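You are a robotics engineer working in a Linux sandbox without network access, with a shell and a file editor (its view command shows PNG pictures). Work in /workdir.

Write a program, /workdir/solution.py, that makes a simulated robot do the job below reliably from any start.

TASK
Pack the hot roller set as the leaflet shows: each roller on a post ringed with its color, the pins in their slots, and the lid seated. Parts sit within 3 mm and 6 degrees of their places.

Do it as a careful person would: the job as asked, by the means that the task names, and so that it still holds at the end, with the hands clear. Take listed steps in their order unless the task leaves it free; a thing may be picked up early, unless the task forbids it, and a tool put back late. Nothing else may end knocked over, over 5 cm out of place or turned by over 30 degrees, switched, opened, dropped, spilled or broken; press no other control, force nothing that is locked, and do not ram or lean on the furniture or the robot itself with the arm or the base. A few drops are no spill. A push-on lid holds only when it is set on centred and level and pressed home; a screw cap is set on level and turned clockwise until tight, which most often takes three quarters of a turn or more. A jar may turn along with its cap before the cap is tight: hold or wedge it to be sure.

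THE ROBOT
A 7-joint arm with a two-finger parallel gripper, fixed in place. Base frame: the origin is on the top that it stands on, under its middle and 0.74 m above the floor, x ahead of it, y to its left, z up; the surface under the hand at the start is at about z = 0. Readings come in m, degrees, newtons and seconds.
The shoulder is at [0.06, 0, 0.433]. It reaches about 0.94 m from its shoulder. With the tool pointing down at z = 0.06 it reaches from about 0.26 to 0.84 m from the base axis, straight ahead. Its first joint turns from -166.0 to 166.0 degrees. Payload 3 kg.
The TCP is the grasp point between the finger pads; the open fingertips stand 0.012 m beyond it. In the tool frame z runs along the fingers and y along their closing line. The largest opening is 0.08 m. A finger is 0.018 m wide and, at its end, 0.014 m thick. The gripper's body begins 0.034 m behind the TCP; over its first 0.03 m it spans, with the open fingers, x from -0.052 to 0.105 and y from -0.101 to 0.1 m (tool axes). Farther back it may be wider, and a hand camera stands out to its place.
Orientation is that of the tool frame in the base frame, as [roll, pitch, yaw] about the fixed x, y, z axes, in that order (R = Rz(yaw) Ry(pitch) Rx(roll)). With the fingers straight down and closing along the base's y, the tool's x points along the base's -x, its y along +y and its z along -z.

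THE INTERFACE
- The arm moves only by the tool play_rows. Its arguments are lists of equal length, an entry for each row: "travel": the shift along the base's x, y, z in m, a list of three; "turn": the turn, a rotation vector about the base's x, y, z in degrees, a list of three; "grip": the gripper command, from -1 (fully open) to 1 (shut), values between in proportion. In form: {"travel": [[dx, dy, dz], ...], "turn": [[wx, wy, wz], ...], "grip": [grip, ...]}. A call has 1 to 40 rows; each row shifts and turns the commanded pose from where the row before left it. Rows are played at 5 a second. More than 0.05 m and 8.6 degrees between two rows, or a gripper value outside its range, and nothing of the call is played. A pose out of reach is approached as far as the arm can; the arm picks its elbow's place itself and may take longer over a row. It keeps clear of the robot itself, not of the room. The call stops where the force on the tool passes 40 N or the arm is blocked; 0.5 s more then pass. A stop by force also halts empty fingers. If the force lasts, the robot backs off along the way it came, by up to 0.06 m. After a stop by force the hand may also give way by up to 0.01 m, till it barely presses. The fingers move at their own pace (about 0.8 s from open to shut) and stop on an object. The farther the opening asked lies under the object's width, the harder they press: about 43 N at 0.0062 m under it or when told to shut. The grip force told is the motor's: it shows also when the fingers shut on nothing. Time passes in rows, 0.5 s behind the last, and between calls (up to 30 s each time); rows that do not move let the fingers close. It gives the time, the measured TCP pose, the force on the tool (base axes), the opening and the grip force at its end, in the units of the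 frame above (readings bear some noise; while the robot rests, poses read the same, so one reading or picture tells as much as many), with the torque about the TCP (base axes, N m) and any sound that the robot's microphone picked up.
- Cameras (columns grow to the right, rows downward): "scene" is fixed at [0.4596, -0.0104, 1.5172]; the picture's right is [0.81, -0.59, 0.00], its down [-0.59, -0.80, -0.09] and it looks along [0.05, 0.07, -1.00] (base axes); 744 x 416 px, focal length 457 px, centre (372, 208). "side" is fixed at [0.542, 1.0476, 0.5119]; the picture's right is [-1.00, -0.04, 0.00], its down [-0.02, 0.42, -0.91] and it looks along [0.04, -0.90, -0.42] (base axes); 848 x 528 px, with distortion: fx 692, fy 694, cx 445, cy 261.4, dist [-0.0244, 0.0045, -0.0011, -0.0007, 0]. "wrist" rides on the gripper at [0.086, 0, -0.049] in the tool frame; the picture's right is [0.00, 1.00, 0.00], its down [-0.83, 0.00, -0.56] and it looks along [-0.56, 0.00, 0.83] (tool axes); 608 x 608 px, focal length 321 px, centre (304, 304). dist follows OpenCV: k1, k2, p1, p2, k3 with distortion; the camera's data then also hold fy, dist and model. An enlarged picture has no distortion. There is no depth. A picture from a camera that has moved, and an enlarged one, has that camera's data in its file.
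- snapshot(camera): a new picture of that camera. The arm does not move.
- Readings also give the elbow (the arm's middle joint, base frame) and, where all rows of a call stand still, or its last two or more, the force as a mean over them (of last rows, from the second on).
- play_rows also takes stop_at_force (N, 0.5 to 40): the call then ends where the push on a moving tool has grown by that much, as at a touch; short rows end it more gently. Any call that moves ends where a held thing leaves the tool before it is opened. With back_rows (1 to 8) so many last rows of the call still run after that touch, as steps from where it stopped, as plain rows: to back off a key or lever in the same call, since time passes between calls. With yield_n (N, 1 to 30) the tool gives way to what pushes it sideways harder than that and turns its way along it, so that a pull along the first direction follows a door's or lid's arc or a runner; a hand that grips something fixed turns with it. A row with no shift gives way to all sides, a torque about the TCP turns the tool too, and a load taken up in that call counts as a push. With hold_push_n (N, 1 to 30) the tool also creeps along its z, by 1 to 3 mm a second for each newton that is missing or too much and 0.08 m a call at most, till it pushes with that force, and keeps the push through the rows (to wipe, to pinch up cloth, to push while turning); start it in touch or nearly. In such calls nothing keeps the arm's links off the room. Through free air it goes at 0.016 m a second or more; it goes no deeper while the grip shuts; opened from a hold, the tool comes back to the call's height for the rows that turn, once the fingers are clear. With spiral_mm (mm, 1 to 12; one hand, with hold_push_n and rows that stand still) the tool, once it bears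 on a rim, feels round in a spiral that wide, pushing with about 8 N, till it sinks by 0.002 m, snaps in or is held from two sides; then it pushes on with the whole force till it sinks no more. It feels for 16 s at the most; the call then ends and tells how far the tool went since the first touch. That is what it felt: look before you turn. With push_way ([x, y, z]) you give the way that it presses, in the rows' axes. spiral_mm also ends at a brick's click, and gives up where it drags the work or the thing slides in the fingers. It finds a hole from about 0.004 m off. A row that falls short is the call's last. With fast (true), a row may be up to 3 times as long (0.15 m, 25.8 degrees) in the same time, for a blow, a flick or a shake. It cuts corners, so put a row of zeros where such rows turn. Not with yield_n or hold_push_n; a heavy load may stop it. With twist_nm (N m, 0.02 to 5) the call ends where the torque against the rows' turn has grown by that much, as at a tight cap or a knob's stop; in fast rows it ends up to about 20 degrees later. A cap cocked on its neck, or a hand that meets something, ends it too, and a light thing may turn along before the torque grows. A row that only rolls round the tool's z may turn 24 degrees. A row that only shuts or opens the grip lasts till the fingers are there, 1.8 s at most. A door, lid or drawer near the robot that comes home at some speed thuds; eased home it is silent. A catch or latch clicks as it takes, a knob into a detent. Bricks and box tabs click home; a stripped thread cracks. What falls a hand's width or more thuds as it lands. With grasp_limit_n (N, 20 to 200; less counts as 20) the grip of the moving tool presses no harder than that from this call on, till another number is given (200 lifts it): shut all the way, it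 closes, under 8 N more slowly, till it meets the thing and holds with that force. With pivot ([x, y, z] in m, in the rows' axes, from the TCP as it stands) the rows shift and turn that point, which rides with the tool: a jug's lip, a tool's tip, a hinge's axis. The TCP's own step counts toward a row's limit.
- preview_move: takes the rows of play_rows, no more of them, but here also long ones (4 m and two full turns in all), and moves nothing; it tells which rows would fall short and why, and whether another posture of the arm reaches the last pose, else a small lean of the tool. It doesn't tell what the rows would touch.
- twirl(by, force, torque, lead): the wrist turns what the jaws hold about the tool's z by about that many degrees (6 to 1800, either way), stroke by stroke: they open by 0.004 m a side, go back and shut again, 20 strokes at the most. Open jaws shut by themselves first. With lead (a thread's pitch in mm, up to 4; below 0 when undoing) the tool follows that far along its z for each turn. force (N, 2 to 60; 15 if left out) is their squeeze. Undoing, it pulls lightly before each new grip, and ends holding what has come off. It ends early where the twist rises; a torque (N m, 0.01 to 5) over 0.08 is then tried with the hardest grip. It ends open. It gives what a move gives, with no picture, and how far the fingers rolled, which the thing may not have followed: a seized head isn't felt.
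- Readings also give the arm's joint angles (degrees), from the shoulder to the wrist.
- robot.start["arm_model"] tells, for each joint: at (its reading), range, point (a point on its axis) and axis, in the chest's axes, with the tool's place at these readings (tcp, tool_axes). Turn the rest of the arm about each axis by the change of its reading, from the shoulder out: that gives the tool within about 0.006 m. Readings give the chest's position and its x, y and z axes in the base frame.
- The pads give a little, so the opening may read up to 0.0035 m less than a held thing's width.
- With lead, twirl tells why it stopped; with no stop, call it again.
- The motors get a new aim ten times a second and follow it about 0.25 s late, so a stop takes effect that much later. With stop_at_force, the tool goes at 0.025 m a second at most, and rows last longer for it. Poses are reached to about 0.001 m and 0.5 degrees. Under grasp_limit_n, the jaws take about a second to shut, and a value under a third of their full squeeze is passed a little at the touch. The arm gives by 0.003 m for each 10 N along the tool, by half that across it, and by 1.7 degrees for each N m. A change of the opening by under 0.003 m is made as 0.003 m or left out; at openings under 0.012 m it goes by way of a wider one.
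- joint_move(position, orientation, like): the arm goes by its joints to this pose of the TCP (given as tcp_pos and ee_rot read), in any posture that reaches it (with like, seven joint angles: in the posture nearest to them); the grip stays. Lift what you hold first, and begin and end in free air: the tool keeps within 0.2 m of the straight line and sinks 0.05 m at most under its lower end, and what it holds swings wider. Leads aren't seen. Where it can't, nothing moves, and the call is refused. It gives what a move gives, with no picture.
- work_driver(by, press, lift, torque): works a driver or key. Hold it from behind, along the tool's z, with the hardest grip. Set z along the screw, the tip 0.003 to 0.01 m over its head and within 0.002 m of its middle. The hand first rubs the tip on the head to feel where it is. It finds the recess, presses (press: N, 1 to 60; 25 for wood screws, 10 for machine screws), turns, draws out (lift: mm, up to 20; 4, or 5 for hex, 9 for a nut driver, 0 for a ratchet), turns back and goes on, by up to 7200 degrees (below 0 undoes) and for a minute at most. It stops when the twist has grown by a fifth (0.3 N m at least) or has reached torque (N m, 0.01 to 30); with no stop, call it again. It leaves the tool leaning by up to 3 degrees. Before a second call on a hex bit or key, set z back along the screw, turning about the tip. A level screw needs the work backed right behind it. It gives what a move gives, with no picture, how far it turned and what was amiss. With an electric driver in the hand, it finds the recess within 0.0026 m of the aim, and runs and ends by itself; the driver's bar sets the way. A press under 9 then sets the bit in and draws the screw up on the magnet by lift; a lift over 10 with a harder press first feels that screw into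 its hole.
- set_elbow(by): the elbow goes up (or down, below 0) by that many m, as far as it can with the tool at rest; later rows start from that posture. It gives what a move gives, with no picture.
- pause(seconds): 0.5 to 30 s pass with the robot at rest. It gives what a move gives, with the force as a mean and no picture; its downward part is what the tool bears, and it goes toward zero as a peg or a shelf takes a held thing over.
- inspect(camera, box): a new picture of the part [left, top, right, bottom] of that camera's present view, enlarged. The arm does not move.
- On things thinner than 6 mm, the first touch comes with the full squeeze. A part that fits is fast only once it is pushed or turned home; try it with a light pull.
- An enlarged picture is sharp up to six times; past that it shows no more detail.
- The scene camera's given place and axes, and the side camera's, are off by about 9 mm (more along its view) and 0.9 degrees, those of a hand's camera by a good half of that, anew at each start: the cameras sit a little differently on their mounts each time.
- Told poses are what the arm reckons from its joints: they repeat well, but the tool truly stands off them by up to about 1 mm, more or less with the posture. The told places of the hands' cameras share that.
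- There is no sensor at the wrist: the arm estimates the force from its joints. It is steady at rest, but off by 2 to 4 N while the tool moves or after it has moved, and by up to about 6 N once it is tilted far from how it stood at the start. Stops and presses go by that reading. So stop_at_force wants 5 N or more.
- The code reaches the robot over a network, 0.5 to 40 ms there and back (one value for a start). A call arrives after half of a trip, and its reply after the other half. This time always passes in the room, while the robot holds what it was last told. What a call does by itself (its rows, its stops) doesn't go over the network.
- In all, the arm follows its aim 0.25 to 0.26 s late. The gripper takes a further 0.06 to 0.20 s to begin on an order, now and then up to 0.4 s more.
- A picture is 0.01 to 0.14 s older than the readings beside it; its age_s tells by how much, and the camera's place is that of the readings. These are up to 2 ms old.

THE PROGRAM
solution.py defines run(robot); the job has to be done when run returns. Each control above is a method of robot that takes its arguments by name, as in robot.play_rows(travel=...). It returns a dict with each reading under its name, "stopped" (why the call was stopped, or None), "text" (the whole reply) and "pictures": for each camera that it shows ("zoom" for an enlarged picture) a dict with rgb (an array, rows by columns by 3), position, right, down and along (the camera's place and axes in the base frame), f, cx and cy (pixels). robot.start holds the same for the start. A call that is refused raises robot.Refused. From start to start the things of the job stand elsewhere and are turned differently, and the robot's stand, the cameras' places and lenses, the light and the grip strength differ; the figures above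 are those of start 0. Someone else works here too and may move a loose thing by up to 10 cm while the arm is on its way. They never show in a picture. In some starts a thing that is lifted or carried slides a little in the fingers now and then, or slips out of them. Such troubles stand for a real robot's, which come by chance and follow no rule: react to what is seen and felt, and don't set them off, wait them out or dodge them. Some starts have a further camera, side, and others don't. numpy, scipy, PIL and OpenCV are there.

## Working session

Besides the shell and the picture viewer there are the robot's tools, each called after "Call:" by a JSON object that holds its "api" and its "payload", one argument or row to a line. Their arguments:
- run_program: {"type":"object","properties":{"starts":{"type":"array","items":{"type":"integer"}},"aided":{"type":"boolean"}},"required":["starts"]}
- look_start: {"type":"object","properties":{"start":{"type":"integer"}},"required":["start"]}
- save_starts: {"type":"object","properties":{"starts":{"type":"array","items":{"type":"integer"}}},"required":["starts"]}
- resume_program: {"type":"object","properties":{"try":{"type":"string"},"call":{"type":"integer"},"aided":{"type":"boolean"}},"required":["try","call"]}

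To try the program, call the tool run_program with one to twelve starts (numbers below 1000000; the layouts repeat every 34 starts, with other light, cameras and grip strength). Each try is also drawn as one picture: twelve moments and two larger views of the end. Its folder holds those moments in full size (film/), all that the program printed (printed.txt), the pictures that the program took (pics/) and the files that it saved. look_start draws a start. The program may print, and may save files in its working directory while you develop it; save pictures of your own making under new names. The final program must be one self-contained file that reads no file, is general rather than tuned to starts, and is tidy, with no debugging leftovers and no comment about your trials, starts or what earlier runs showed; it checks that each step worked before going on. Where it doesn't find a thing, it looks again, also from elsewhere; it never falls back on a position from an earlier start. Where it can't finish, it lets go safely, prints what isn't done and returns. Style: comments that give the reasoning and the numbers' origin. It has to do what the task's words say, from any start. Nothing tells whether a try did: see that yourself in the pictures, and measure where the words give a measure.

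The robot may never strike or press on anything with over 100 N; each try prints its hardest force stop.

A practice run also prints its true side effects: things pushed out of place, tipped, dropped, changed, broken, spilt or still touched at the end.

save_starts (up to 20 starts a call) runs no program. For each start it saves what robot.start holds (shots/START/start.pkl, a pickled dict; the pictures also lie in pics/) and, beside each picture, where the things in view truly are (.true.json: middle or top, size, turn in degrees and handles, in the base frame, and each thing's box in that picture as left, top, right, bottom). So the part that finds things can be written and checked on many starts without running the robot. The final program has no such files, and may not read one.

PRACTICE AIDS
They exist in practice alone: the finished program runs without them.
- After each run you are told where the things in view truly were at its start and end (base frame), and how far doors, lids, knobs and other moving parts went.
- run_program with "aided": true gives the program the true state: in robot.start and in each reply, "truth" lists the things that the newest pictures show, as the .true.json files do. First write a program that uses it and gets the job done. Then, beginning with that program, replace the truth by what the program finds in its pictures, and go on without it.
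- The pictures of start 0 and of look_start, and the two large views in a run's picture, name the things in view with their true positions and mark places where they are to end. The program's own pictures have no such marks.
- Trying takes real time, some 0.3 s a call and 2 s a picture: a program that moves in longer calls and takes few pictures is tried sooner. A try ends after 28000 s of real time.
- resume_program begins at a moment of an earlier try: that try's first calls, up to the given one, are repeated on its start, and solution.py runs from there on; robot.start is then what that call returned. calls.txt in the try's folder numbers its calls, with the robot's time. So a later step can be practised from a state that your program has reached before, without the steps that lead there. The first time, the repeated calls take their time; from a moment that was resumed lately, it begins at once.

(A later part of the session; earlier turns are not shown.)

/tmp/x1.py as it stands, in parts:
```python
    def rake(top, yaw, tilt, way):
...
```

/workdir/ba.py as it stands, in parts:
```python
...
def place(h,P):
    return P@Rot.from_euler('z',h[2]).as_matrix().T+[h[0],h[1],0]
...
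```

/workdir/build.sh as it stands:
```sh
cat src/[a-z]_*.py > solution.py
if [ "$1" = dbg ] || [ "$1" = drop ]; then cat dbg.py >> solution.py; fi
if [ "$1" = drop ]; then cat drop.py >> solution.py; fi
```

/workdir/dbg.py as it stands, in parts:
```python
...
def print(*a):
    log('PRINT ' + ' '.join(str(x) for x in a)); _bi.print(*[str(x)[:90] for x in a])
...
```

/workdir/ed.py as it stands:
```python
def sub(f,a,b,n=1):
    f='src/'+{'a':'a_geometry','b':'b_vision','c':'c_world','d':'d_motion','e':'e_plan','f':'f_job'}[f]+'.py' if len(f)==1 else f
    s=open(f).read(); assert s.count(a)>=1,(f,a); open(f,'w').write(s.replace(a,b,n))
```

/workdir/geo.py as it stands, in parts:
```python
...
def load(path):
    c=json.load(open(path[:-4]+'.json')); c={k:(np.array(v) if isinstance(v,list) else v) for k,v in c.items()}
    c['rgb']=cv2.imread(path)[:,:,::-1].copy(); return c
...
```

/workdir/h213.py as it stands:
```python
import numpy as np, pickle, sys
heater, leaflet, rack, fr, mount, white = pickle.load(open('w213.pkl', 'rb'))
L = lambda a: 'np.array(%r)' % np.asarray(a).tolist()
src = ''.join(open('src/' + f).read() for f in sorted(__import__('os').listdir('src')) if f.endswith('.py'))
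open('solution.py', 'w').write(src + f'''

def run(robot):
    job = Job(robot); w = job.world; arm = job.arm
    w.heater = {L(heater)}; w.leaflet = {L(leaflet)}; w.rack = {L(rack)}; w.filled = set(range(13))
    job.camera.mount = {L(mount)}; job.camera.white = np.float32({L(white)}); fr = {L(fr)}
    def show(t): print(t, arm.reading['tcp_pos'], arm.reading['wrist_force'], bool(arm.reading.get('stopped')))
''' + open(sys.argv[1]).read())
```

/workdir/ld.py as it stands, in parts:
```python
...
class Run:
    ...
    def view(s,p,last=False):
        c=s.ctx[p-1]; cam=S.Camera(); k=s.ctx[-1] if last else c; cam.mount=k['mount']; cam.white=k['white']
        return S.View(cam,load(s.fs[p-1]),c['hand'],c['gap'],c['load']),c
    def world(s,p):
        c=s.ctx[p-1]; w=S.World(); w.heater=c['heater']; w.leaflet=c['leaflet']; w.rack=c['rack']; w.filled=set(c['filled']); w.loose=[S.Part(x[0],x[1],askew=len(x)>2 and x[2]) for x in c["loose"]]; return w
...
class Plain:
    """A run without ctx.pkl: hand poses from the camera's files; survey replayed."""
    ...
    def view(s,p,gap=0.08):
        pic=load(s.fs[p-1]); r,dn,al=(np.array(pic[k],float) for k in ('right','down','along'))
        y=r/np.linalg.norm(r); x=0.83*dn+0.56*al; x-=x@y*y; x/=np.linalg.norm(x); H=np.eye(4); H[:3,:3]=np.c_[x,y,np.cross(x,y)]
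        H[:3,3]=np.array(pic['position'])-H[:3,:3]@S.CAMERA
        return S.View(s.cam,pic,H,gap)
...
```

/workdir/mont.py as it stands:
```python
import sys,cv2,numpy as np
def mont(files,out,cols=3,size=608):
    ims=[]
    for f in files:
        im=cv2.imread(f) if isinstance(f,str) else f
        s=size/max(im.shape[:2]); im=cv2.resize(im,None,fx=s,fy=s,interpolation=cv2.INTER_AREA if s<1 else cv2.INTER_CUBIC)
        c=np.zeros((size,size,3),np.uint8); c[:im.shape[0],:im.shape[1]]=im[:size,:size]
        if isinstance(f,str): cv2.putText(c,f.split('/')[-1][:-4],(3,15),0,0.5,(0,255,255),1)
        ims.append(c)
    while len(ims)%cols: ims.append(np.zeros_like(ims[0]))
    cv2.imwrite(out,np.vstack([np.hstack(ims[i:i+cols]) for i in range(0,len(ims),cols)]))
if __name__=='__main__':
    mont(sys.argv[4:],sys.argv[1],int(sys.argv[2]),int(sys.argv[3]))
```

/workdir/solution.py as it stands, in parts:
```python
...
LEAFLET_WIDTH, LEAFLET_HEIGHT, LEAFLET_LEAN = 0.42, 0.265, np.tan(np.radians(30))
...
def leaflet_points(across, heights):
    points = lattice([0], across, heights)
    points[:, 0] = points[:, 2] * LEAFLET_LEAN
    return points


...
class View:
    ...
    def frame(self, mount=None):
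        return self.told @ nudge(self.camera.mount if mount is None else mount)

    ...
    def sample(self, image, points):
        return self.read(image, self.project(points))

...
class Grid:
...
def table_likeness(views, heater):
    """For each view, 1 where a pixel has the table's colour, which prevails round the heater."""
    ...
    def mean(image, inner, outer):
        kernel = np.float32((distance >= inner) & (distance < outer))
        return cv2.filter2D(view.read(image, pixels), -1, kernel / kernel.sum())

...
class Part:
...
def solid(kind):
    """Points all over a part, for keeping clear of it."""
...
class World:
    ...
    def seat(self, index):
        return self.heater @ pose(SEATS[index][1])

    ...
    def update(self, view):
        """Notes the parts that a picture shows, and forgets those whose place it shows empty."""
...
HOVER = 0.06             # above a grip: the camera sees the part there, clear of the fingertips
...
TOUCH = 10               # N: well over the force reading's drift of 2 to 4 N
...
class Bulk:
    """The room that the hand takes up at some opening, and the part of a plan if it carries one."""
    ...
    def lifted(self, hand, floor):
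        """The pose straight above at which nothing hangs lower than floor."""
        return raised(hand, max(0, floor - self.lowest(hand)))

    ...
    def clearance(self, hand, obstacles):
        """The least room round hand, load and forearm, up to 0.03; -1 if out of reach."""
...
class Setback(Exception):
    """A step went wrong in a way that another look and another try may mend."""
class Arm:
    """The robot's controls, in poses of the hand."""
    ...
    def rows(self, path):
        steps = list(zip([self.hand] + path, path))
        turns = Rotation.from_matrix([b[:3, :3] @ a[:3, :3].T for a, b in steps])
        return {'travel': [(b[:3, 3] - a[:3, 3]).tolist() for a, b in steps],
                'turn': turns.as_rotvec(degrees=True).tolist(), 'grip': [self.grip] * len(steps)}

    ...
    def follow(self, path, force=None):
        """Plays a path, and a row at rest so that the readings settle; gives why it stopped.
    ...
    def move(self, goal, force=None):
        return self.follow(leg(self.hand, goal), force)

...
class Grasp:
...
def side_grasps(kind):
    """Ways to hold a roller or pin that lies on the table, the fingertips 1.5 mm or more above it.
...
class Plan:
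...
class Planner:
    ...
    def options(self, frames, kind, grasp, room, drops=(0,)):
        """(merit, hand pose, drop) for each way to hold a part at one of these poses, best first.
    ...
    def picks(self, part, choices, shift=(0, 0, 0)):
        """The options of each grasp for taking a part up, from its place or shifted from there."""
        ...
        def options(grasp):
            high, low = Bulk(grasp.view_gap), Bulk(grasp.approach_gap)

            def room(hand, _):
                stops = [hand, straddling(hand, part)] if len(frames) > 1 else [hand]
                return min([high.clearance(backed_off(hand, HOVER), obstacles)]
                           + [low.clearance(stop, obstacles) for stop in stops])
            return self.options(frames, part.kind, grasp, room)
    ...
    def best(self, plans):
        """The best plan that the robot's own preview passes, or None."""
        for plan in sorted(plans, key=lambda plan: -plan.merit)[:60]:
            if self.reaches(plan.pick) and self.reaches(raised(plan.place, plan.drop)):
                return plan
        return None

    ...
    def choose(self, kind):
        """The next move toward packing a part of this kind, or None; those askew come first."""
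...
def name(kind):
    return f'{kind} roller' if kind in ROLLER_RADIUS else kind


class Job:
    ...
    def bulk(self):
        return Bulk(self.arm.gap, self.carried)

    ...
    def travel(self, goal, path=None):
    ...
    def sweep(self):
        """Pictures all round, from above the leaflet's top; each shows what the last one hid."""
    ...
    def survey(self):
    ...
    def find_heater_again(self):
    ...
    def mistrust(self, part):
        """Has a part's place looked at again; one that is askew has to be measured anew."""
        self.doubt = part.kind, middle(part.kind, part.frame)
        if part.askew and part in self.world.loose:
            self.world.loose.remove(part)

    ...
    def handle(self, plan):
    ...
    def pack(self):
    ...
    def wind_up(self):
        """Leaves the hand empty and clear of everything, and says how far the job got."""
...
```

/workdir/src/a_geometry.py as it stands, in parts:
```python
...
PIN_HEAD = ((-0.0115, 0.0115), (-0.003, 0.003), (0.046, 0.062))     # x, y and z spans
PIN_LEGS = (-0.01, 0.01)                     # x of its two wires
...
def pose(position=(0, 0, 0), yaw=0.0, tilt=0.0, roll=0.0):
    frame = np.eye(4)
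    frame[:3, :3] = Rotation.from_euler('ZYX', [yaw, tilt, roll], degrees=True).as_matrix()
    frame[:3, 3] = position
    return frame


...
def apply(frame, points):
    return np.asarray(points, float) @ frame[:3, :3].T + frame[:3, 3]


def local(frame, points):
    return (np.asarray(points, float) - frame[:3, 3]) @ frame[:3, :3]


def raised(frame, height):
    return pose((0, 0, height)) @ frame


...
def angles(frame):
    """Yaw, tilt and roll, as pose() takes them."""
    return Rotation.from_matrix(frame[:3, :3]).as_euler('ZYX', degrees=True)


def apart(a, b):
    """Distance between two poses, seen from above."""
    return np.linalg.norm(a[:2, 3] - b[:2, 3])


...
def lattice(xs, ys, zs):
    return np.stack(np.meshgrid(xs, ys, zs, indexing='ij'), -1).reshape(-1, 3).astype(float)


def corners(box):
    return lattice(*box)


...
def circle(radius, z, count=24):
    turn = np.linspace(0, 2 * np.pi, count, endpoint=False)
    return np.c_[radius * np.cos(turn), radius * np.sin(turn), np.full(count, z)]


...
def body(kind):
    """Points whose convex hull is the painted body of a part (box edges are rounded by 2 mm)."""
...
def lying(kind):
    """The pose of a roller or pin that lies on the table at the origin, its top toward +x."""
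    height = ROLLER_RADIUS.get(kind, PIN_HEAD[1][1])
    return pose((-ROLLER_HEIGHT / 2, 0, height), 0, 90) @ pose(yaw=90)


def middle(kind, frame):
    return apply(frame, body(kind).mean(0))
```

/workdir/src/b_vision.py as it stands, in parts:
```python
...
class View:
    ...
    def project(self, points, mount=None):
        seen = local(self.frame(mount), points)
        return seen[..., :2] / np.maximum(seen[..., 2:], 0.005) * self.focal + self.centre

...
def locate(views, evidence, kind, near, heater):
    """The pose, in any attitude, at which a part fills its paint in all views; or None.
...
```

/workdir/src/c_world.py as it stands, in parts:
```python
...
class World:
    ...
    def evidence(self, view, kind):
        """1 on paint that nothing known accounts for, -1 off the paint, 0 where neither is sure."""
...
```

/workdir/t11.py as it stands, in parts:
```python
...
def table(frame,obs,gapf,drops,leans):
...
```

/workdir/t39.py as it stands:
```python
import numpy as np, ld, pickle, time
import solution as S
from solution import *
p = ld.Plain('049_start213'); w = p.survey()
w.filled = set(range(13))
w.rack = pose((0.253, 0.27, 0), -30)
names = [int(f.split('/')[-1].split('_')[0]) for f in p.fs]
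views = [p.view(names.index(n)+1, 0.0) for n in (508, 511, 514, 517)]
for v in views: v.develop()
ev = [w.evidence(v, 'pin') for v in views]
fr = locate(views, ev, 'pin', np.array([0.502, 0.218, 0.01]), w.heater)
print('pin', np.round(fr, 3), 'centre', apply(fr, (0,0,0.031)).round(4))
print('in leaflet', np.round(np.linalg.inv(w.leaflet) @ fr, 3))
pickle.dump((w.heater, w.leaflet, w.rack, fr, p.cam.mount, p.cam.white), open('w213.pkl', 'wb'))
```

View /workdir/pics/m50.png

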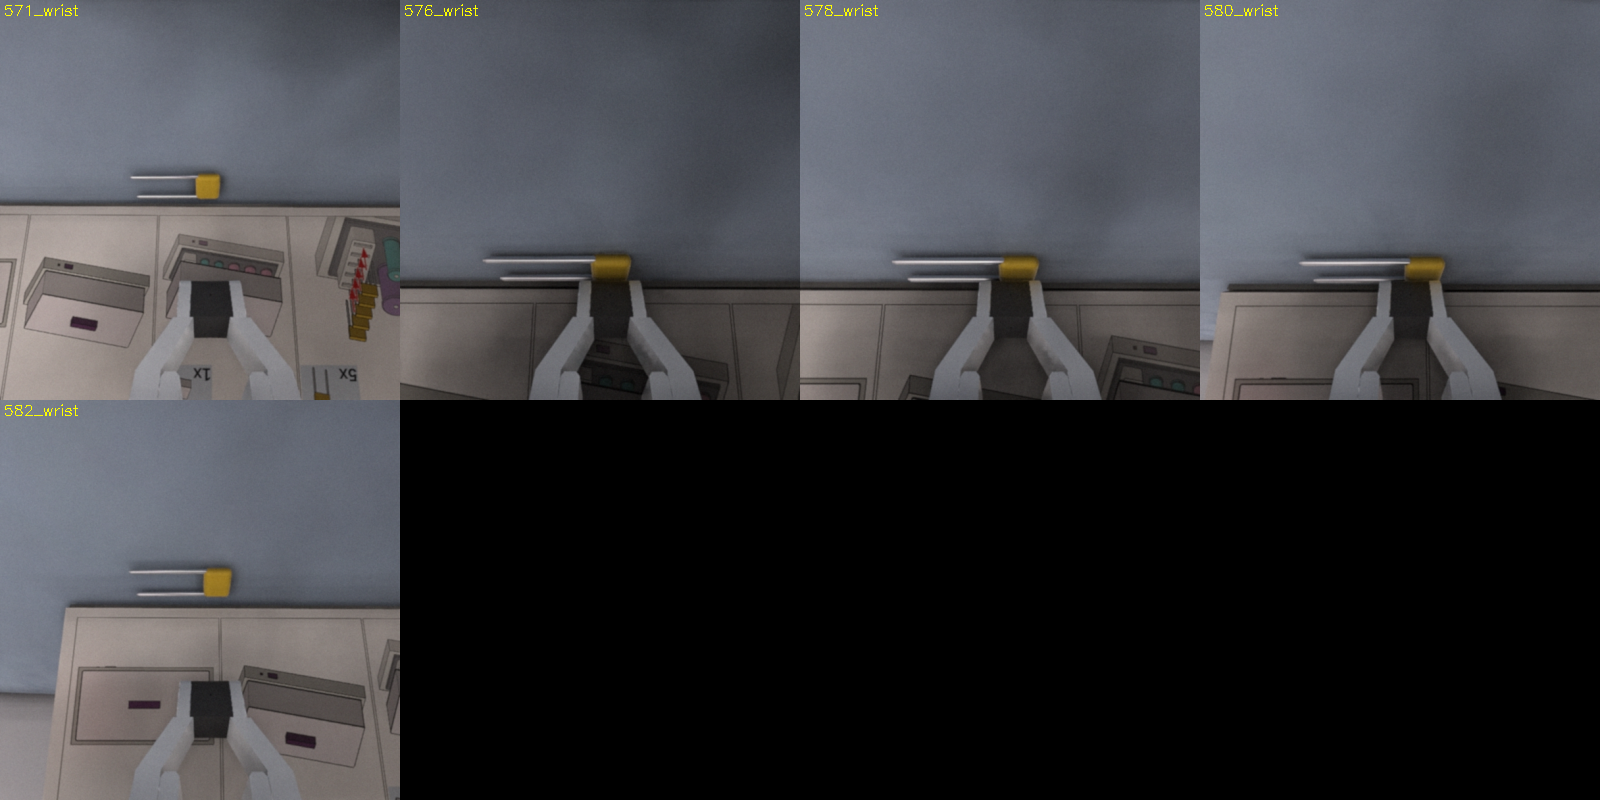

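```bash
cd /workdir; cat > /tmp/e.py <<'EOF'
from ed import sub
sub('d', '''    def set_gap(self, gap):
''', '''    def drag(self, way):
        """Slides the hand along while it bears down with 7 N, more than the reading's drift."""
        path = [pose(way * share) @ self.hand for share in np.linspace(0, 1, 40)]
        self.reading = self.robot.play_rows(**self.rows(path), hold_push_n=7, push_way=[0, 0, -1])

    def set_gap(self, gap):
''')
sub('e', '''        return self.seat is None and self.kind == 'pin' and not self.part.askew
''', '''        return self.seat is None and self.kind == 'pin' and not self.part.askew

    @property
    def rakes(self):
        return self.grasp.width == 0
''')
sub('e', '''    def free_spots(self, part, taken):
''', '''    def is_bare(self, centre, radius):
        """Whether the survey saw the bare table all round a place."""
        ring = centre * (1, 1, 0) + circle(radius, 0)
        bare = [view.sample(image * view.clear, ring) for view, image in self.table]
        return np.max(bare, 0).mean() > 0.9

    def free_spots(self, part, taken):
''')
sub('e', '''            if np.linalg.norm(obstacles[:, :2] - spot[:2, 3], axis=1).min() > size + 0.035:
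                ring = apply(spot, circle(size + 0.03, 0))
                bare = [view.sample(image * view.clear, ring) for view, image in self.table]
                if np.max(bare, 0).mean() > 0.9 and apart(spot, part.frame) > 0.05:
                    yield spot
''', '''            if (np.linalg.norm(obstacles[:, :2] - spot[:2, 3], axis=1).min() > size + 0.035
                    and self.is_bare(spot[:3, 3], size + 0.03) and apart(spot, part.frame) > 0.05):
                yield spot
''')
sub('e', '''    def choose_among(self, parts):
''', '''    def rake(self, pin):
        """A plan to drag a fallen pin into the open with the shut fingertips on its head, or None.

        One that stands on its edge is only pulled over, by a little more than its head's width.
        """
        head, flat = apply(pin.frame, body('pin')), abs(pin.frame[2, 1]) > 0.9
        top = np.append(head.mean(0)[:2], head[:, 2].max())
        if top[2] > 0.03:                    # not on the table
            return None
        shut, obstacles = Bulk(0), self.world.obstacles(but=[pin])
        face = pin.frame[:3, 1] * (1, 1, 0)
        ways = circle(1, 0, 48) if flat else np.outer((1, -1), face / np.linalg.norm(face))
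        lengths = np.arange(0.02, 0.31, 0.02) if flat else (0.025,)

        @functools.cache
        def worth(*shift):                   # in millimetres, of free room up to the hand's span
            free = min(cdist([top + shift], obstacles).min(), 0.12)
            usable = flat and any(self.picks(pin, side_grasps('pin'), shift).values())
            return 1000 * free + 100 * usable - 50 * np.linalg.norm(shift)

        def pulls(hand, way):
            shifts = itertools.takewhile(
                lambda shift: shut.clearance(pose(shift) @ hand, obstacles) > 0.002,
                np.outer(lengths, way))
            return [shift for shift in shifts if not flat or (
                worth(*shift) > worth(0, 0, 0) + 5 and self.is_bare(top + shift, 0.015))]

        def room(hand, _):
            return min(shut.clearance(raised(hand, z), obstacles) for z in (0, HOVER))

        # The fingertips' lowest edge goes onto a flat head, their middle onto an edge.
        presses = [Grasp(pose(tilt=tilt) @ pose((-0.009 * np.sign(tilt) * flat, 0, 0.012)), 0,
                         abs(tilt) / 10) for tilt in (0, 15, -15, 30, -30)]
        frames = [pose(top, yaw) for yaw in range(0, 180, 15)]
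        starts = sorted(((merit - press.cost, press, hand) for press in presses
                         for merit, hand, _ in self.options(frames, 'pin', press, room)),
                        key=lambda start: -start[0])[:12]
        return self.best([Plan(pin, None, press, hand, pose(shift) @ hand, 0, merit + worth(*shift))
                          for merit, press, hand in starts
                          for way in ways for shift in pulls(hand, way)])

    def choose_among(self, parts):
''')
sub('e', '''                                map(self.make_room, parts))
''', '''                                (self.rake(part) for part in parts if kind == 'pin' and part.askew),
                                map(self.make_room, parts))
''')
sub('a', '''import contextlib
''', '''import contextlib
import functools
''')
sub('f', '''        self.mistrust(part)
        raise Setback(f'the fingers did not get hold of the {name(part.kind)}')
''', '''        self.mistrust(part)
        if apart(plan.pick, self.world.heater) < 0.4:        # it may have been put in the way
            self.find_heater_again()
        raise Setback(f'the fingers did not get hold of the {name(part.kind)}')
''')
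sub('f', '''    def lift(self, plan):
''', '''    def rake(self, plan):
        """Drags a pin along under the shut fingertips, which hold it better than the table does."""
        arm, way = self.arm, (plan.place - plan.pick)[:3, 3]
        arm.set_gap(0)
        self.travel(raised(plan.pick, HOVER))
        arm.move(raised(plan.pick, 0.01), TOUCH)
        arm.follow([raised(plan.pick, z) for z in np.linspace(0.01, -0.008, 13)], TOUCH)
        if arm.hand[2, 3] < plan.pick[2, 3] + 0.005:         # higher up it is on something else
            arm.drag(way)
            plan.part.frame = pose(way) @ plan.part.frame
        self.planner.mishaps.append(plan.pick)               # in case that the pin stayed behind
        self.mistrust(plan.part)
        arm.move(raised(arm.hand, HOVER), TOUCH)

    def lift(self, plan):
''')
sub('f', '''    def handle(self, plan):
''', '''    def handle(self, plan):
        if plan.rakes:
            return self.rake(plan)
''')
EOF
PYTHONPATH=/workdir python3 /tmp/e.py && sh build.sh && awk 'length>100' solution.py; python3 --version; grep -n "def circle" -A4 src/a_geometry.py
cat > t42.py <<'EOF'
import numpy as np, pickle, time, ld
from solution import *
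heater, leaflet, rack, fr, mount, white = pickle.load(open('w213.pkl', 'rb'))
p = ld.Plain('049_start213'); w = p.survey(); w.rack, w.filled = rack, set(range(13))
class A:
    hand = pose((0.45, 0, 0.3))
    def can_follow(self, path): return True
pl = Planner(w, A()); pl.table = list(zip(p.vs, table_likeness(p.vs, w.heater)))
def show(f):
    part = Part('pin', f, askew=True); w.loose = [part]; t = time.time(); plan = pl.choose('pin')
    if plan is None: return None
    return ('rake' if plan.rakes else 'grip', plan.pick[:3,3].round(3), angles(plan.pick).round(), (plan.place-plan.pick)[:3,3].round(3), round(plan.merit), round(time.time()-t, 1)), plan
print(show(fr)[0]); f = pose((0.491, 0.203, 0), 142) @ lying('pin'); print(show(f)[0])
rng = np.random.default_rng(0); res = []; obst = w.obstacles(but=w.loose); T = 0
while len(res) < 50:
    u = rng.uniform(0, 1); c = (1-u)*rack[:2,3] + u*apply(heater, (0.11,0,0))[:2] + rng.normal(0, 0.09, 2)
    f = pose((*c, 0), rng.uniform(0, 360)) @ lying('pin')
    lh = local(heater, apply(f, solid('pin')))
    if (np.abs(lh[:, :2]) < (0.157, 0.082)).all(1).any() or cdist(apply(f, solid('pin')), obst).min() < 0.006 or np.hypot(*c) < 0.24 or local(leaflet, f[:3,3])[0] > 0: continue
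    s = ''
    for k in range(4):
        r = show(f)
        if r is None: s += 'X'; break
        T = max(T, r[0][-1])
        if r[0][0] == 'grip': s += 'g'; break
        s += 'r'; f = pose(r[0][3]) @ f
    res.append(s)
print(' '.join(res), T)
EOF
time python3 t42.py
```

```text
Python 3.13.15
166:def circle(radius, z, count=24):
167-    turn = np.linspace(0, 2 * np.pi, count, endpoint=False)
168-    return np.c_[radius * np.cos(turn), radius * np.sin(turn), np.full(count, z)]
169-
170-
('rake', array([0.482, 0.229, 0.036]), array([ 45., -15.,  -0.]), array([-0.017, -0.019,  0.   ]), 42, 0.3)
('rake', array([0.473, 0.217, 0.018]), array([45.,  0.,  0.]), array([ 0.183, -0.238,  0.   ]), 192, 4.4)
g rg g g rg g rg rg rg rg rg X rg g g g rg g rg rg X rg g g g g g g rg rg rg X g g rg X g rg g g X g g g rg rg X rg X g 18.1
real	3m57.383s
user	3m55.629s
sys	0m0.231s
```

```bash
cd /workdir; cat > /tmp/x1.py <<'EOF'
    w.filled = set(range(9))
    for c in ((0.414, -0.093), (0.451, -0.063), (0.47, -0.048), (0.489, -0.033)):
        w.filled.add(min(range(9, 14), key=lambda i: np.linalg.norm(w.seat(i)[:2, 3] - c)))
    arm.move(job.bulk.lifted(arm.hand, LEAFLET_HEIGHT + 0.1))
    views = list(job.sweep())
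    for view in views:
        w.update(view)
    job.planner.table = list(zip(views, table_likeness(views, w.heater)))
    job.surveyed = True; job.kind = 'pin'
    handle = job.handle
    def told(plan):
        print('plan', plan.kind, plan.seat, plan.rakes, plan.pick[:3, 3].round(3), angles(plan.pick).round(), plan.place[:3, 3].round(3)); handle(plan)
    job.handle = told
    job.pack(); job.wind_up()
EOF
python3 h213.py /tmp/x1.py
```

```text
(no output)
```

Call:
{"api": "resume_program", "payload": {
  "try": "049_start213",
  "call": 506
}}

```text
start 213: the program ran to its end; ended at 1195 s after 257 calls; force stops 2, the hardest at 52 N; side effects: none; picture: runs/054_start213/film.png
truly, at the start (base frame, m): roller heater middle [0.379, 0.023, 0.046], turned -51.0 degrees; jumbo roller middle [0.774, -0.263, 0.031], turned -73.0 degrees; jumbo roller middle [0.726, -0.049, 0.031], turned -106.0 degrees; jumbo roller middle [0.733, -0.162, 0.031], turned 174.0 degrees; jumbo roller middle [0.505, -0.171, 0.031], turned 131.0 degrees; large roller middle [0.573, -0.133, 0.031], turned 170.0 degrees; large roller middle [0.543, -0.385, 0.031], turned 78.0 degrees; large roller middle [0.527, 0.115, 0.031], turned -138.0 degrees; small roller middle [0.574, 0.038, 0.031], turned -6.0 degrees; small roller middle [0.458, 0.152, 0.031], turned -11.0 degrees; roller pin middle [0.223, 0.219, 0.035], turned -30.0 degrees; roller pin middle [0.238, 0.245, 0.035], turned -30.0 degrees; roller pin middle [0.253, 0.271, 0.035], turned -30.0 degrees; roller pin middle [0.266, 0.294, 0.035], turned -30.0 degrees; roller pin middle [0.281, 0.32, 0.035], turned -30.0 degrees; roller lid middle [0.078, 0.424, 0.051], turned 141.0 degrees
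truly, at the end (base frame, m): roller heater middle [0.379, 0.023, 0.046], turned -51.0 degrees; jumbo roller middle [0.404, 0.044, 0.077], turned -33.0 degrees; jumbo roller middle [0.369, 0.086, 0.077], turned -126.0 degrees; jumbo roller middle [0.439, 0.001, 0.077], turned 169.0 degrees; jumbo roller middle [0.334, 0.128, 0.077], turned -144.0 degrees; large roller middle [0.339, 0.017, 0.077], turned 149.0 degrees; large roller middle [0.309, 0.053, 0.077], turned 87.0 degrees; large roller middle [0.28, 0.09, 0.077], turned -174.0 degrees; small roller middle [0.367, -0.017, 0.077], turned -57.0 degrees; small roller middle [0.393, -0.05, 0.077], turned 149.0 degrees; roller pin middle [0.414, -0.093, 0.08], turned 129.0 degrees; roller pin middle [0.451, -0.063, 0.08], turned 129.0 degrees; roller pin middle [0.439, 0.205, 0.003], turned 52.0 degrees; roller pin middle [0.47, -0.048, 0.08], turned 129.0 degrees; roller pin middle [0.489, -0.033, 0.08], turned 129.0 degrees; roller lid middle [0.078, 0.424, 0.051], turned 141.0 degrees
plan pin None True [0.482 0.229 0.036] [ 45. -15.  -0.] [0.465 0.211 0.036]
plan pin None True [0.474 0.214 0.028] [45.  0.  0.] [0.454 0.229 0.028]
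plan pin None True [0.457 0.229 0.027] [45.  0.  0.] [0.437 0.244 0.027]
plan pin None True [0.439 0.246 0.018] [45.  0.  0.] [0.622 0.008 0.018]
plan pin None True [0.442 0.243 0.028] [60.  0.  0.] [0.417 0.244 0.028]
plan pin None True [0.421 0.243 0.028] [30.  0.  0.] [0.396 0.238 0.028]
plan pin None True [0.401 0.239 0.026] [30.  0.  0.] [0.42  0.222 0.026]
plan pin None True [0.419 0.225 0.018] [75.  0.  0.] [0.631 0.013 0.018]
Not done; still to be packed: 1 x pin, 1 x lid.
```

```bash
cd /workdir; sh build.sh
```

```text
(no output)
```

```bash
cd /workdir; cat > t43.py <<'EOF'
import numpy as np, pickle, ld, glob, cv2, sys
from solution import *
from mont import mont
heater, leaflet, rack, fr, mount, white = pickle.load(open('w213.pkl', 'rb'))
p = ld.Plain(sys.argv[1]); p.fs = sorted(glob.glob(p.d + '/pics/*_wrist.png')); p.cam.mount, p.cam.white = mount, white
w = World(); w.heater, w.leaflet, w.rack, w.filled = heater, leaflet, rack, set(range(13))
print(len(p.fs), [f.split('/')[-1][:3] for f in p.fs])
EOF
python3 t43.py 054_start213; sed -n '/^def right_way_up/,/^def [a-z_]*(/p' src/b_vision.py; sed -n '/^def part_shape/,/^def [a-z_]*(/p' src/b_vision.py | head -32; sed -n '/^def swarm/,/^def /p' src/b_vision.py | head -5
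```

```text
57 ['564', '567', '570', '573', '577', '581', '585', '588', '591', '594', '598', '601', '604', '608', '612', '625', '628', '631', '634', '637', '650', '653', '656', '659', '662', '676', '679', '682', '685', '688', '703', '706', '709', '712', '715', '718', '730', '734', '737', '740', '743', '755', '758', '761', '765', '768', '780', '783', '786', '789', '792', '807', '810', '813', '816', '819', '822']
def right_way_up(view, kind, frame):
    """Tells a part's ends apart: high if a roller's dot or a pin's legs show where they should."""
    if kind == 'pin':
        legs = lattice(PIN_LEGS, [0], np.linspace(0.012, 0.04, 8))
        on, left, right = (view.sample(view.grey, apply(frame, legs + (x, 0, 0)))
                           for x in (0, -0.004, 0.004))
        stripe = np.maximum(np.minimum(on - left, on - right), np.minimum(left - on, right - on))
        return (np.maximum(stripe, 0) * view.shows(apply(frame, legs))).mean()
    if kind == 'lid':
        return 0
    dot, rim = (apply(frame, circle(radius, ROLLER_HEIGHT, 12))
                for radius in (DOT_RADIUS / 2, ROLLER_RADIUS[kind] - 0.003))
    sight = view.frame()[:3, 3] - dot[0]
    facing = max(sight @ frame[:3, 2] / np.linalg.norm(sight) - 0.2, 0) * view.shows(dot).all()
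    pale, paint = (view.sample(view.grey, points).mean() + 4 for points in (dot, rim))
    return facing * np.log(pale / paint)     # the open end's bore is darker than the paint


def part_shape(kind):
    def shape(view, frame):
        edges = [outline_edge(view, frame, kind)]
        if kind == 'lid':                    # the clear lid shows a tinted line round its top
            edges += rectangle_edges((0, 0, LID[2][1]), (LID[0][1], LID[1][1]), 'lid', 0.008)
        return edges
    return shape


def heater_shape(filled):
def swarm(score, place, scatter, seed):
    """The best pose that a swarm of poses round a place closes in on, and its score.

    score takes the places and rotation matrices of all; scatter is how far they turn, in radians.
    """
```

```bash
cd /workdir; cat >> t43.py <<'EOF'
names = [int(f.split('/')[-1].split('_')[0]) for f in p.fs]
def group(ns, near):
    views = [p.view(names.index(n) + 1, 0.0) for n in ns]
    ev = [w.evidence(v, 'pin') for v in views]
    return views, ev, locate(views, ev, 'pin', np.array(near), w.heater)
if __name__ == '__main__':
    ims = []
    for ns, near in (((628, 631, 634, 637), (0.474, 0.214, 0.005)), ((706, 709, 712, 715), (0.44, 0.245, 0.005))):
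        views, ev, f = group(ns, near)
        print(f.round(3), middle('pin', f).round(4))
        for n, v in zip(ns, views):
            im = cv2.imread(p.fs[names.index(n)]); c = v.project(middle('pin', f)[None])[0]
            x, y = np.clip(c.astype(int) - 70, 0, 608 - 140); im = cv2.resize(im[y:y+140, x:x+140], None, fx=2.7, fy=2.7, interpolation=cv2.INTER_CUBIC)
            for q in v.project(apply(f, np.vstack([corners(np.array(PIN_HEAD)), lattice(PIN_LEGS, [0], [0, 0.02, 0.04])]))):
                cv2.circle(im, tuple(((q - (x, y) + .5) * 2.7).astype(int)), 2, (0, 0, 255), -1)
            ims.append(im)
    mont(ims, 'pics/m54.png', 4, 378)
EOF
python3 t43.py 054_start213 | tail -n +2
```

```text
[[-0.637  0.521 -0.568  0.505]
 [-0.769 -0.369  0.523  0.186]
 [ 0.063  0.769  0.636 -0.026]
 [ 0.     0.     0.     1.   ]] [0.4745 0.2144 0.0086]
[[-0.608  0.056 -0.792  0.485]
 [-0.792  0.036  0.61   0.21 ]
 [ 0.062  0.998  0.022  0.003]
 [ 0.     0.     0.     1.   ]] [0.4421 0.2427 0.0043]
```

View /workdir/pics/m54.png

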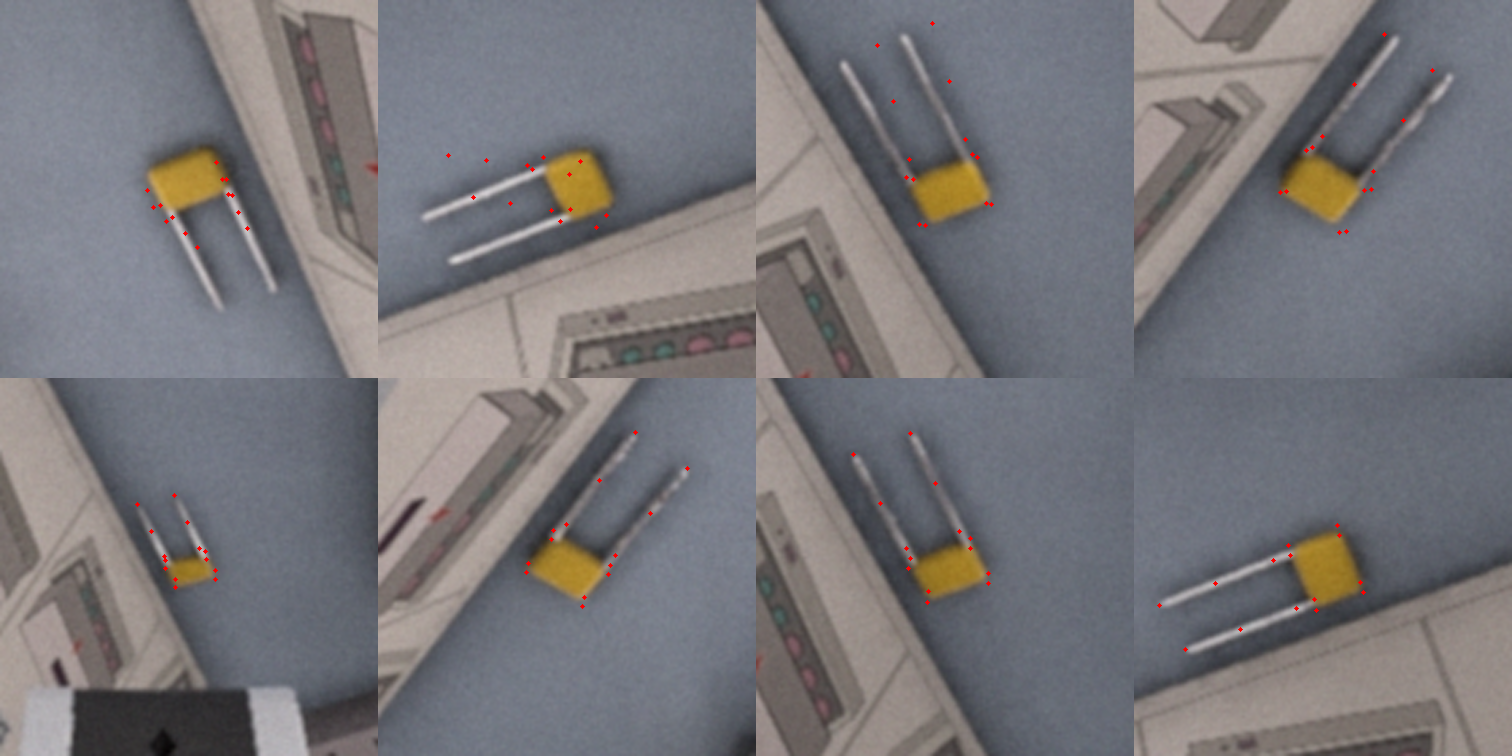

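```bash
cd /workdir; cat > t44.py <<'EOF'
import sys; sys.argv = ['', '054_start213']
from t43 import *
A, b = [], []
for n in (628, 631, 634, 637, 706, 709, 712, 715):
    v = p.view(names.index(n) + 1, 0.0)
    xs = np.arange(-0.02, 0.03, 0.0005); ys = np.linspace(-0.08, -0.03, 20)
    pts = np.array([apply(leaflet, lattice([x], ys, [0])) for x in xs])
    prof = np.array([v.sample(v.grey, q).mean() for q in pts]); d = np.gradient(prof)
    x = xs[d.argmax()]; cam = local(leaflet, v.frame()[:3, 3]); slope = (cam[0] - x) / cam[2]
    A.append([1, -slope]); b.append(x); print(n, 'edge x %.4f slope %.2f' % (x, slope))
print('edge x, z', np.linalg.lstsq(np.array(A), np.array(b), rcond=None)[0])
EOF
python3 t44.py | tail -9; grep -n "LEAFLET_SOLID" -A3 src/a_geometry.py src/c_world.py | head -12; sed -n '/^def find_leaflet/,/^def /p' src/b_vision.py | head -34
```

```text
628 edge x -0.0020 slope 0.09
631 edge x 0.0025 slope -0.66
634 edge x 0.0010 slope -0.36
637 edge x -0.0025 slope 0.22
706 edge x 0.0010 slope -0.36
709 edge x -0.0020 slope 0.23
712 edge x 0.0010 slope -0.35
715 edge x 0.0025 slope -0.66
edge x, z [-0.00110704  0.00558422]
src/c_world.py:37:LEAFLET_SOLID = leaflet_points(np.linspace(-0.5, 0.5, 36) * LEAFLET_WIDTH,
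src/c_world.py-38-                               np.linspace(0, LEAFLET_HEIGHT, 24))
src/c_world.py-39-# The plate and the arm's foot, a column of about 0.09 m radius.
src/c_world.py-40-ROBOT_SOLID = np.vstack([box_surface(PLATE, 0.012)] + [circle(0.09, z, 40) + (SHOULDER[0], 0, 0)
--
src/c_world.py:76:        things = [(self.heater, HEATER_SOLID), (self.leaflet, LEAFLET_SOLID),
src/c_world.py-77-                  (None if 'rack' in but else self.rack, box_surface(RACK, 0.01))]
src/c_world.py-78-        things += [(self.seat(i), packed(SEATS[i][0])) for i in self.filled if i not in but]
src/c_world.py-79-        things += [(part.frame, solid(part.kind)) for part in self.loose if part not in but]
def find_leaflet(views, heater):
    """A sheet full of print that rises from the table and faces the robot."""
    table = table_likeness(views, heater)
    paper, ink = [], []
    for view, is_table in zip(views, table):
        paper.append((1 - is_table) * np.float32(view.saturation < 0.3))
        dent = np.log((cv2.medianBlur(view.grey.astype(np.uint8), 9) + 4.0)
                      / (cv2.GaussianBlur(view.grey, (0, 0), 0.7) + 4))
        ink.append(np.minimum(4 * cv2.blur(np.float32(dent > 0.1), (15, 15)), 1) * paper[-1])
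    half = LEAFLET_WIDTH / 2
    across = np.linspace(-half + 0.012, half - 0.012, 12)
    template = [(paper, leaflet_points(across, [0.01]), 1),
                (table, lattice([-0.012], across, [0]), 1)]
    for z in (0.02, 0.05):
        template += [(paper, leaflet_points(across[[0, -1]], [z]), 0.25),
                     (table, leaflet_points([-half - 0.012, half + 0.012], [z]), 0.25)]
    for z in (0.05, 0.12, 0.19):
        template.append((ink, leaflet_points(across, [z]), 0.7))
    grid = Grid(*TABLE_AREA, 0.008)
    radius, bearing = polar((grid.x, grid.y))
    in_range = (radius > INNER) & (radius < 1.0)
    guess, score = best_match(views, grid, template,
                              lambda yaw: in_range & (np.cos(np.radians(yaw - bearing)) > 0.3))
    edges = [(lattice([0], np.linspace(-0.2, 0.2, 30), [0]), (-1, 0, 0), (0, 1, 0), 'paper')]
    edges += [(leaflet_points([side * half], np.linspace(0.01, 0.12, 10)), (0, side, 0),
               (LEAFLET_LEAN, 0, 1), 'paper') for side in (-1, 1)]
    frame, _ = fit(views, lambda view, frame: edges, guess, ON_TABLE)
    return frame if score > 2.8 else None    # a full match scores about 4


def find_dots(view, kind, z):
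```

```bash
cd /workdir; sed -n 33,38p src/c_world.py; cat pt.sh; cat > /tmp/e.py <<'EOF'
from ed import sub
sub('c', '''LEAFLET_SOLID = leaflet_points(np.linspace(-0.5, 0.5, 36) * LEAFLET_WIDTH,
                               np.linspace(0, LEAFLET_HEIGHT, 24))
''', '''# The board is thick and rests on its back edge, so its face is 5 mm nearer than its foot seems.
LEAFLET_SOLID = leaflet_points(np.linspace(-0.5, 0.5, 36) * LEAFLET_WIDTH,
                               np.linspace(0, LEAFLET_HEIGHT, 24)) - (0.005, 0, 0)
''')
sub('b', '''        frames = [frame @ pose(centre, 0, tilt, roll) @ pose(-centre) for frame in frames
                  for tilt in range(-6, 7, 2) for roll in range(-24, 25, 3)]
''', '''        heads = [apply(frame, centre) for frame in frames]
        frames = [frame @ pose(centre, 0, tilt, roll) @ pose(-centre) for frame in frames
                  for tilt in range(-6, 7, 2) for roll in range(-24, 25, 3)]
        # With its head so low, it most likely lies flat on the table.
        frames += [pose((x, y, PIN_HEAD[1][1]), yaw, 90) @ pose(yaw=90) @ pose(-centre)
                   for x, y, z in heads if z < 0.012 for yaw in range(0, 360, 2)]
        frames = [frame for frame in frames if frame[2, 3] > -0.005]
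''')
EOF
PYTHONPATH=/workdir python3 /tmp/e.py && sh build.sh && awk 'length>100' solution.py
cat > t45.py <<'EOF'
import sys; sys.argv = ['', '054_start213']
from t43 import *
import time
for ns, near in (((628,631,634,637), (0.474,0.214)), ((653,656,659,662), (0.457,0.229)), ((679,682,685,688), (0.439,0.246)), ((706,709,712,715), (0.44,0.245)), ((734,737,740,743), (0.421,0.243)), ((758,761,765,768), (0.401,0.239)), ((783,786,789,792), (0.419,0.225)), ((810,813,816,819), (0.419,0.225))):
    t = time.time(); views, ev, f = group(ns, (*near, 0.005))
    print(ns[0], middle('pin', f).round(4), 'axis', f[:3,2].round(2), 'flat %.2f' % abs(f[2,1]), '%.1fs' % (time.time()-t))
EOF
python3 t45.py | tail -8; python3 t39.py | head -4
```

```text
HEATER_SOLID = np.vstack([box_surface(box, 0.012) for box in HEATER_BODY]
                         + [post(kind) + at for kind, at in SEATS if kind in ROLLER_RADIUS])
LEAFLET_SOLID = leaflet_points(np.linspace(-0.5, 0.5, 36) * LEAFLET_WIDTH,
                               np.linspace(0, LEAFLET_HEIGHT, 24))
sh build.sh; export OMP_NUM_THREADS=1; L=${@:-$(seq 0 33)}; echo $L | tr ' ' '\n' | xargs -P2 -n1 python3 plantest.py | sort -n | sed -E 's/ (ju|la|sm|pi):t-?[12]0( |$)/\2/g;s/ (ju|la|sm|pi):t-?[12]0( |$)/\2/g; s/ pi:t10//g'
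628 [0.4727 0.2166 0.003 ] axis [-0.79  0.62  0.  ] flat 1.00 8.0s
653 [0.4564 0.2317 0.003 ] axis [-0.77  0.64  0.  ] flat 1.00 8.0s
679 [0.4389 0.2458 0.0034] axis [-0.78  0.62  0.  ] flat 1.00 7.0s
706 [0.4421 0.2427 0.0043] axis [-0.79  0.61  0.02] flat 1.00 7.5s
734 [0.4205 0.2429 0.003 ] axis [-0.81  0.59  0.  ] flat 1.00 7.9s
758 [0.4007 0.2393 0.003 ] axis [-0.79  0.62  0.  ] flat 1.00 6.7s
783 [0.4187 0.2258 0.003 ] axis [-0.77  0.64  0.  ] flat 1.00 8.3s
810 [0.4221 0.2184 0.0048] axis [-0.79  0.61  0.  ] flat 1.00 7.4s
pin [[-0.188 -0.615 -0.766  0.526]
 [-0.351 -0.686  0.637  0.197]
 [-0.917  0.388 -0.087  0.018]
 [ 0.     0.     0.     1.   ]] centre [0.5018 0.2167 0.0149]
```

```bash
cd /workdir; python3 h213.py /tmp/x1.py
```

```text
(no output)
```

Call:
{"api": "resume_program", "payload": {
  "try": "049_start213",
  "call": 506
}}

```text
start 213: the program ran to its end; ended at 1225 s after 329 calls; force stops 1, the hardest at 118 N; side effects: none; picture: runs/055_start213/film.png
truly, at the start (base frame, m): roller heater middle [0.379, 0.023, 0.046], turned -51.0 degrees; jumbo roller middle [0.774, -0.263, 0.031], turned -73.0 degrees; jumbo roller middle [0.726, -0.049, 0.031], turned -106.0 degrees; jumbo roller middle [0.733, -0.162, 0.031], turned 174.0 degrees; jumbo roller middle [0.505, -0.171, 0.031], turned 131.0 degrees; large roller middle [0.573, -0.133, 0.031], turned 170.0 degrees; large roller middle [0.543, -0.385, 0.031], turned 78.0 degrees; large roller middle [0.527, 0.115, 0.031], turned -138.0 degrees; small roller middle [0.574, 0.038, 0.031], turned -6.0 degrees; small roller middle [0.458, 0.152, 0.031], turned -11.0 degrees; roller pin middle [0.223, 0.219, 0.035], turned -30.0 degrees; roller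 pin middle [0.238, 0.245, 0.035], turned -30.0 degrees; roller pin middle [0.253, 0.271, 0.035], turned -30.0 degrees; roller pin middle [0.266, 0.294, 0.035], turned -30.0 degrees; roller pin middle [0.281, 0.32, 0.035], turned -30.0 degrees; roller lid middle [0.078, 0.424, 0.051], turned 141.0 degrees
truly, at the end (base frame, m): roller heater middle [0.379, 0.023, 0.046], turned -51.0 degrees; jumbo roller middle [0.404, 0.044, 0.077], turned -33.0 degrees; jumbo roller middle [0.369, 0.086, 0.077], turned -126.0 degrees; jumbo roller middle [0.439, 0.001, 0.077], turned 169.0 degrees; jumbo roller middle [0.334, 0.128, 0.077], turned -144.0 degrees; large roller middle [0.339, 0.017, 0.077], turned 149.0 degrees; large roller middle [0.309, 0.053, 0.077], turned 87.0 degrees; large roller middle [0.28, 0.09, 0.077], turned -174.0 degrees; small roller middle [0.367, -0.017, 0.077], turned -57.0 degrees; small roller middle [0.394, -0.05, 0.077], turned 149.0 degrees; roller pin middle [0.414, -0.093, 0.08], turned 129.0 degrees; roller pin middle [0.451, -0.063, 0.08], turned 129.0 degrees; roller pin middle [0.433, -0.079, 0.08], turned 129.0 degrees; roller pin middle [0.47, -0.048, 0.08], turned 129.0 degrees; roller pin middle [0.489, -0.033, 0.08], turned 129.0 degrees; roller lid middle [0.38, 0.024, 0.09], turned -51.0 degrees
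plan pin None True [0.482 0.229 0.035] [ 45. -15.  -0.] [0.466 0.21  0.035]
plan pin None True [0.465 0.209 0.018] [45.  0.  0.] [ 0.647 -0.029  0.018]
plan pin None True [0.47  0.203 0.018] [60.  0.  0.] [ 0.653 -0.035  0.018]
plan pin None False [ 0.637 -0.011  0.013] [-36.   0.   0.] [ 0.627 -0.113  0.014]
plan pin None False [ 0.626 -0.112  0.014] [-30.   0.   0.] [ 0.651 -0.184  0.013]
plan pin None False [ 0.651 -0.184  0.013] [-36.   0.   0.] [ 0.628 -0.244  0.014]
plan pin None False [ 0.629 -0.245  0.014] [-44.   0.   0.] [ 0.599 -0.302  0.014]
plan pin 10 False [ 0.602 -0.305  0.016] [130.  30.   0.] [ 0.427 -0.085  0.103]
plan lid 14 False [0.078 0.424 0.097] [141.   0.   0.] [0.38  0.024 0.136]
plan lid 14 False [0.137 0.485 0.097] [142.   0.   0.] [0.38  0.024 0.136]
Done: all rollers and pins are packed and the lid is seated.
```

```bash
cd /workdir; sh build.sh; time sh pt.sh > o3.txt 2>&1; cut -c1-150 o3.txt | grep -i -E "none|fail|X|error|trace" | head; wc -l o3.txt; head -3 o3.txt | cut -c1-200
```

```text
Still running in the background as job /tmp/bash_jobs.1000/8033d3c83fe8 (pid 12705).
```

```bash
cd /workdir; J=/tmp/bash_jobs.1000/8033d3c83fe8; cat $J/rc $J/stdout $J/stderr 2>/dev/null | cut -c1-200; pgrep -af plantest | head -3; ls runs/055_start213; wc -l runs/055_start213/calls.txt; grep -v preview runs/055_start213/calls.txt | awk '$1>540' | head -75 | awk '{printf "%s:%s:%s ", $1, $2, substr($4,1,4)}'
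```

```text
0
34 o3.txt
0 la:t30 li:Wt-40 28s
1 la:t40 34s
2 sm:t30 pi:t40\ pi:t50/m-1 pi:t30\ pi:t20\\ li:t10 32s

real	11m25.693s
user	22m3.477s
sys	0m23.861s
calls.txt
film
film.png
pics
printed.txt
solution.py
835 runs/055_start213/calls.txt
541:776.9:play 542:776.9:snap 544:779.0:play 545:779.0:snap 547:782.5:play 548:782.5:snap 550:785.9:play 551:785.9:snap 553:789.5:play 554:791.0:set_ 555:791.0:snap 557:793.8:play 558:794.9:set_ 559:795.0:snap 562:803.8:play 564:809.3:play 565:812.1:play 566:815.4:play 567:823.9:play 568:827.0:play 570:829.3:play 571:829.3:snap 573:833.8:play 574:833.8:snap 576:837.4:play 577:837.4:snap 579:841.0:play 580:841.0:snap 582:844.6:play 583:844.6:snap 586:856.8:play 588:862.7:play 589:865.4:play 590:868.1:play 591:869.4:play 592:872.5:play 594:875.8:play 595:875.8:snap 597:879.4:play 598:879.4:snap 600:882.8:play 601:882.8:snap 603:886.2:play 604:886.2:snap 606:889.8:play 607:889.8:snap 609:893.2:play 610:893.2:snap 613:907.5:play 615:912.6:play 616:915.2:play 617:917.8:play 618:926.3:play 619:929.4:play 621:931.3:play 622:931.3:snap 624:935.7:play 625:935.7:snap 627:939.3:play 628:939.3:snap 630:942.9:play 631:942.9:snap 633:946.5:play 634:946.5:snap 637:955.3:play 639:958.4:play 640:958.4:snap 641:959.4:play 642:960.3:play 643:963.0:play 644:963.9:play 645:965.8:play 646:966.7:play 648:969.4:play 649:969.4:snap 
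```

```bash
cd /workdir; cp solution.py cand_055.py; cat > solution.py <<'EOF'
def run(robot):
    print(robot.start['text'])
    robot.snapshot(camera='wrist'); robot.snapshot(camera='side')
EOF
ls runs/055_start213/pics | grep -c side; ls runs/049_start213/pics | head -6
```

```text
0
000_scene.json
000_scene.png
000_side.json
000_side.png
000_wrist.json
000_wrist.png
```

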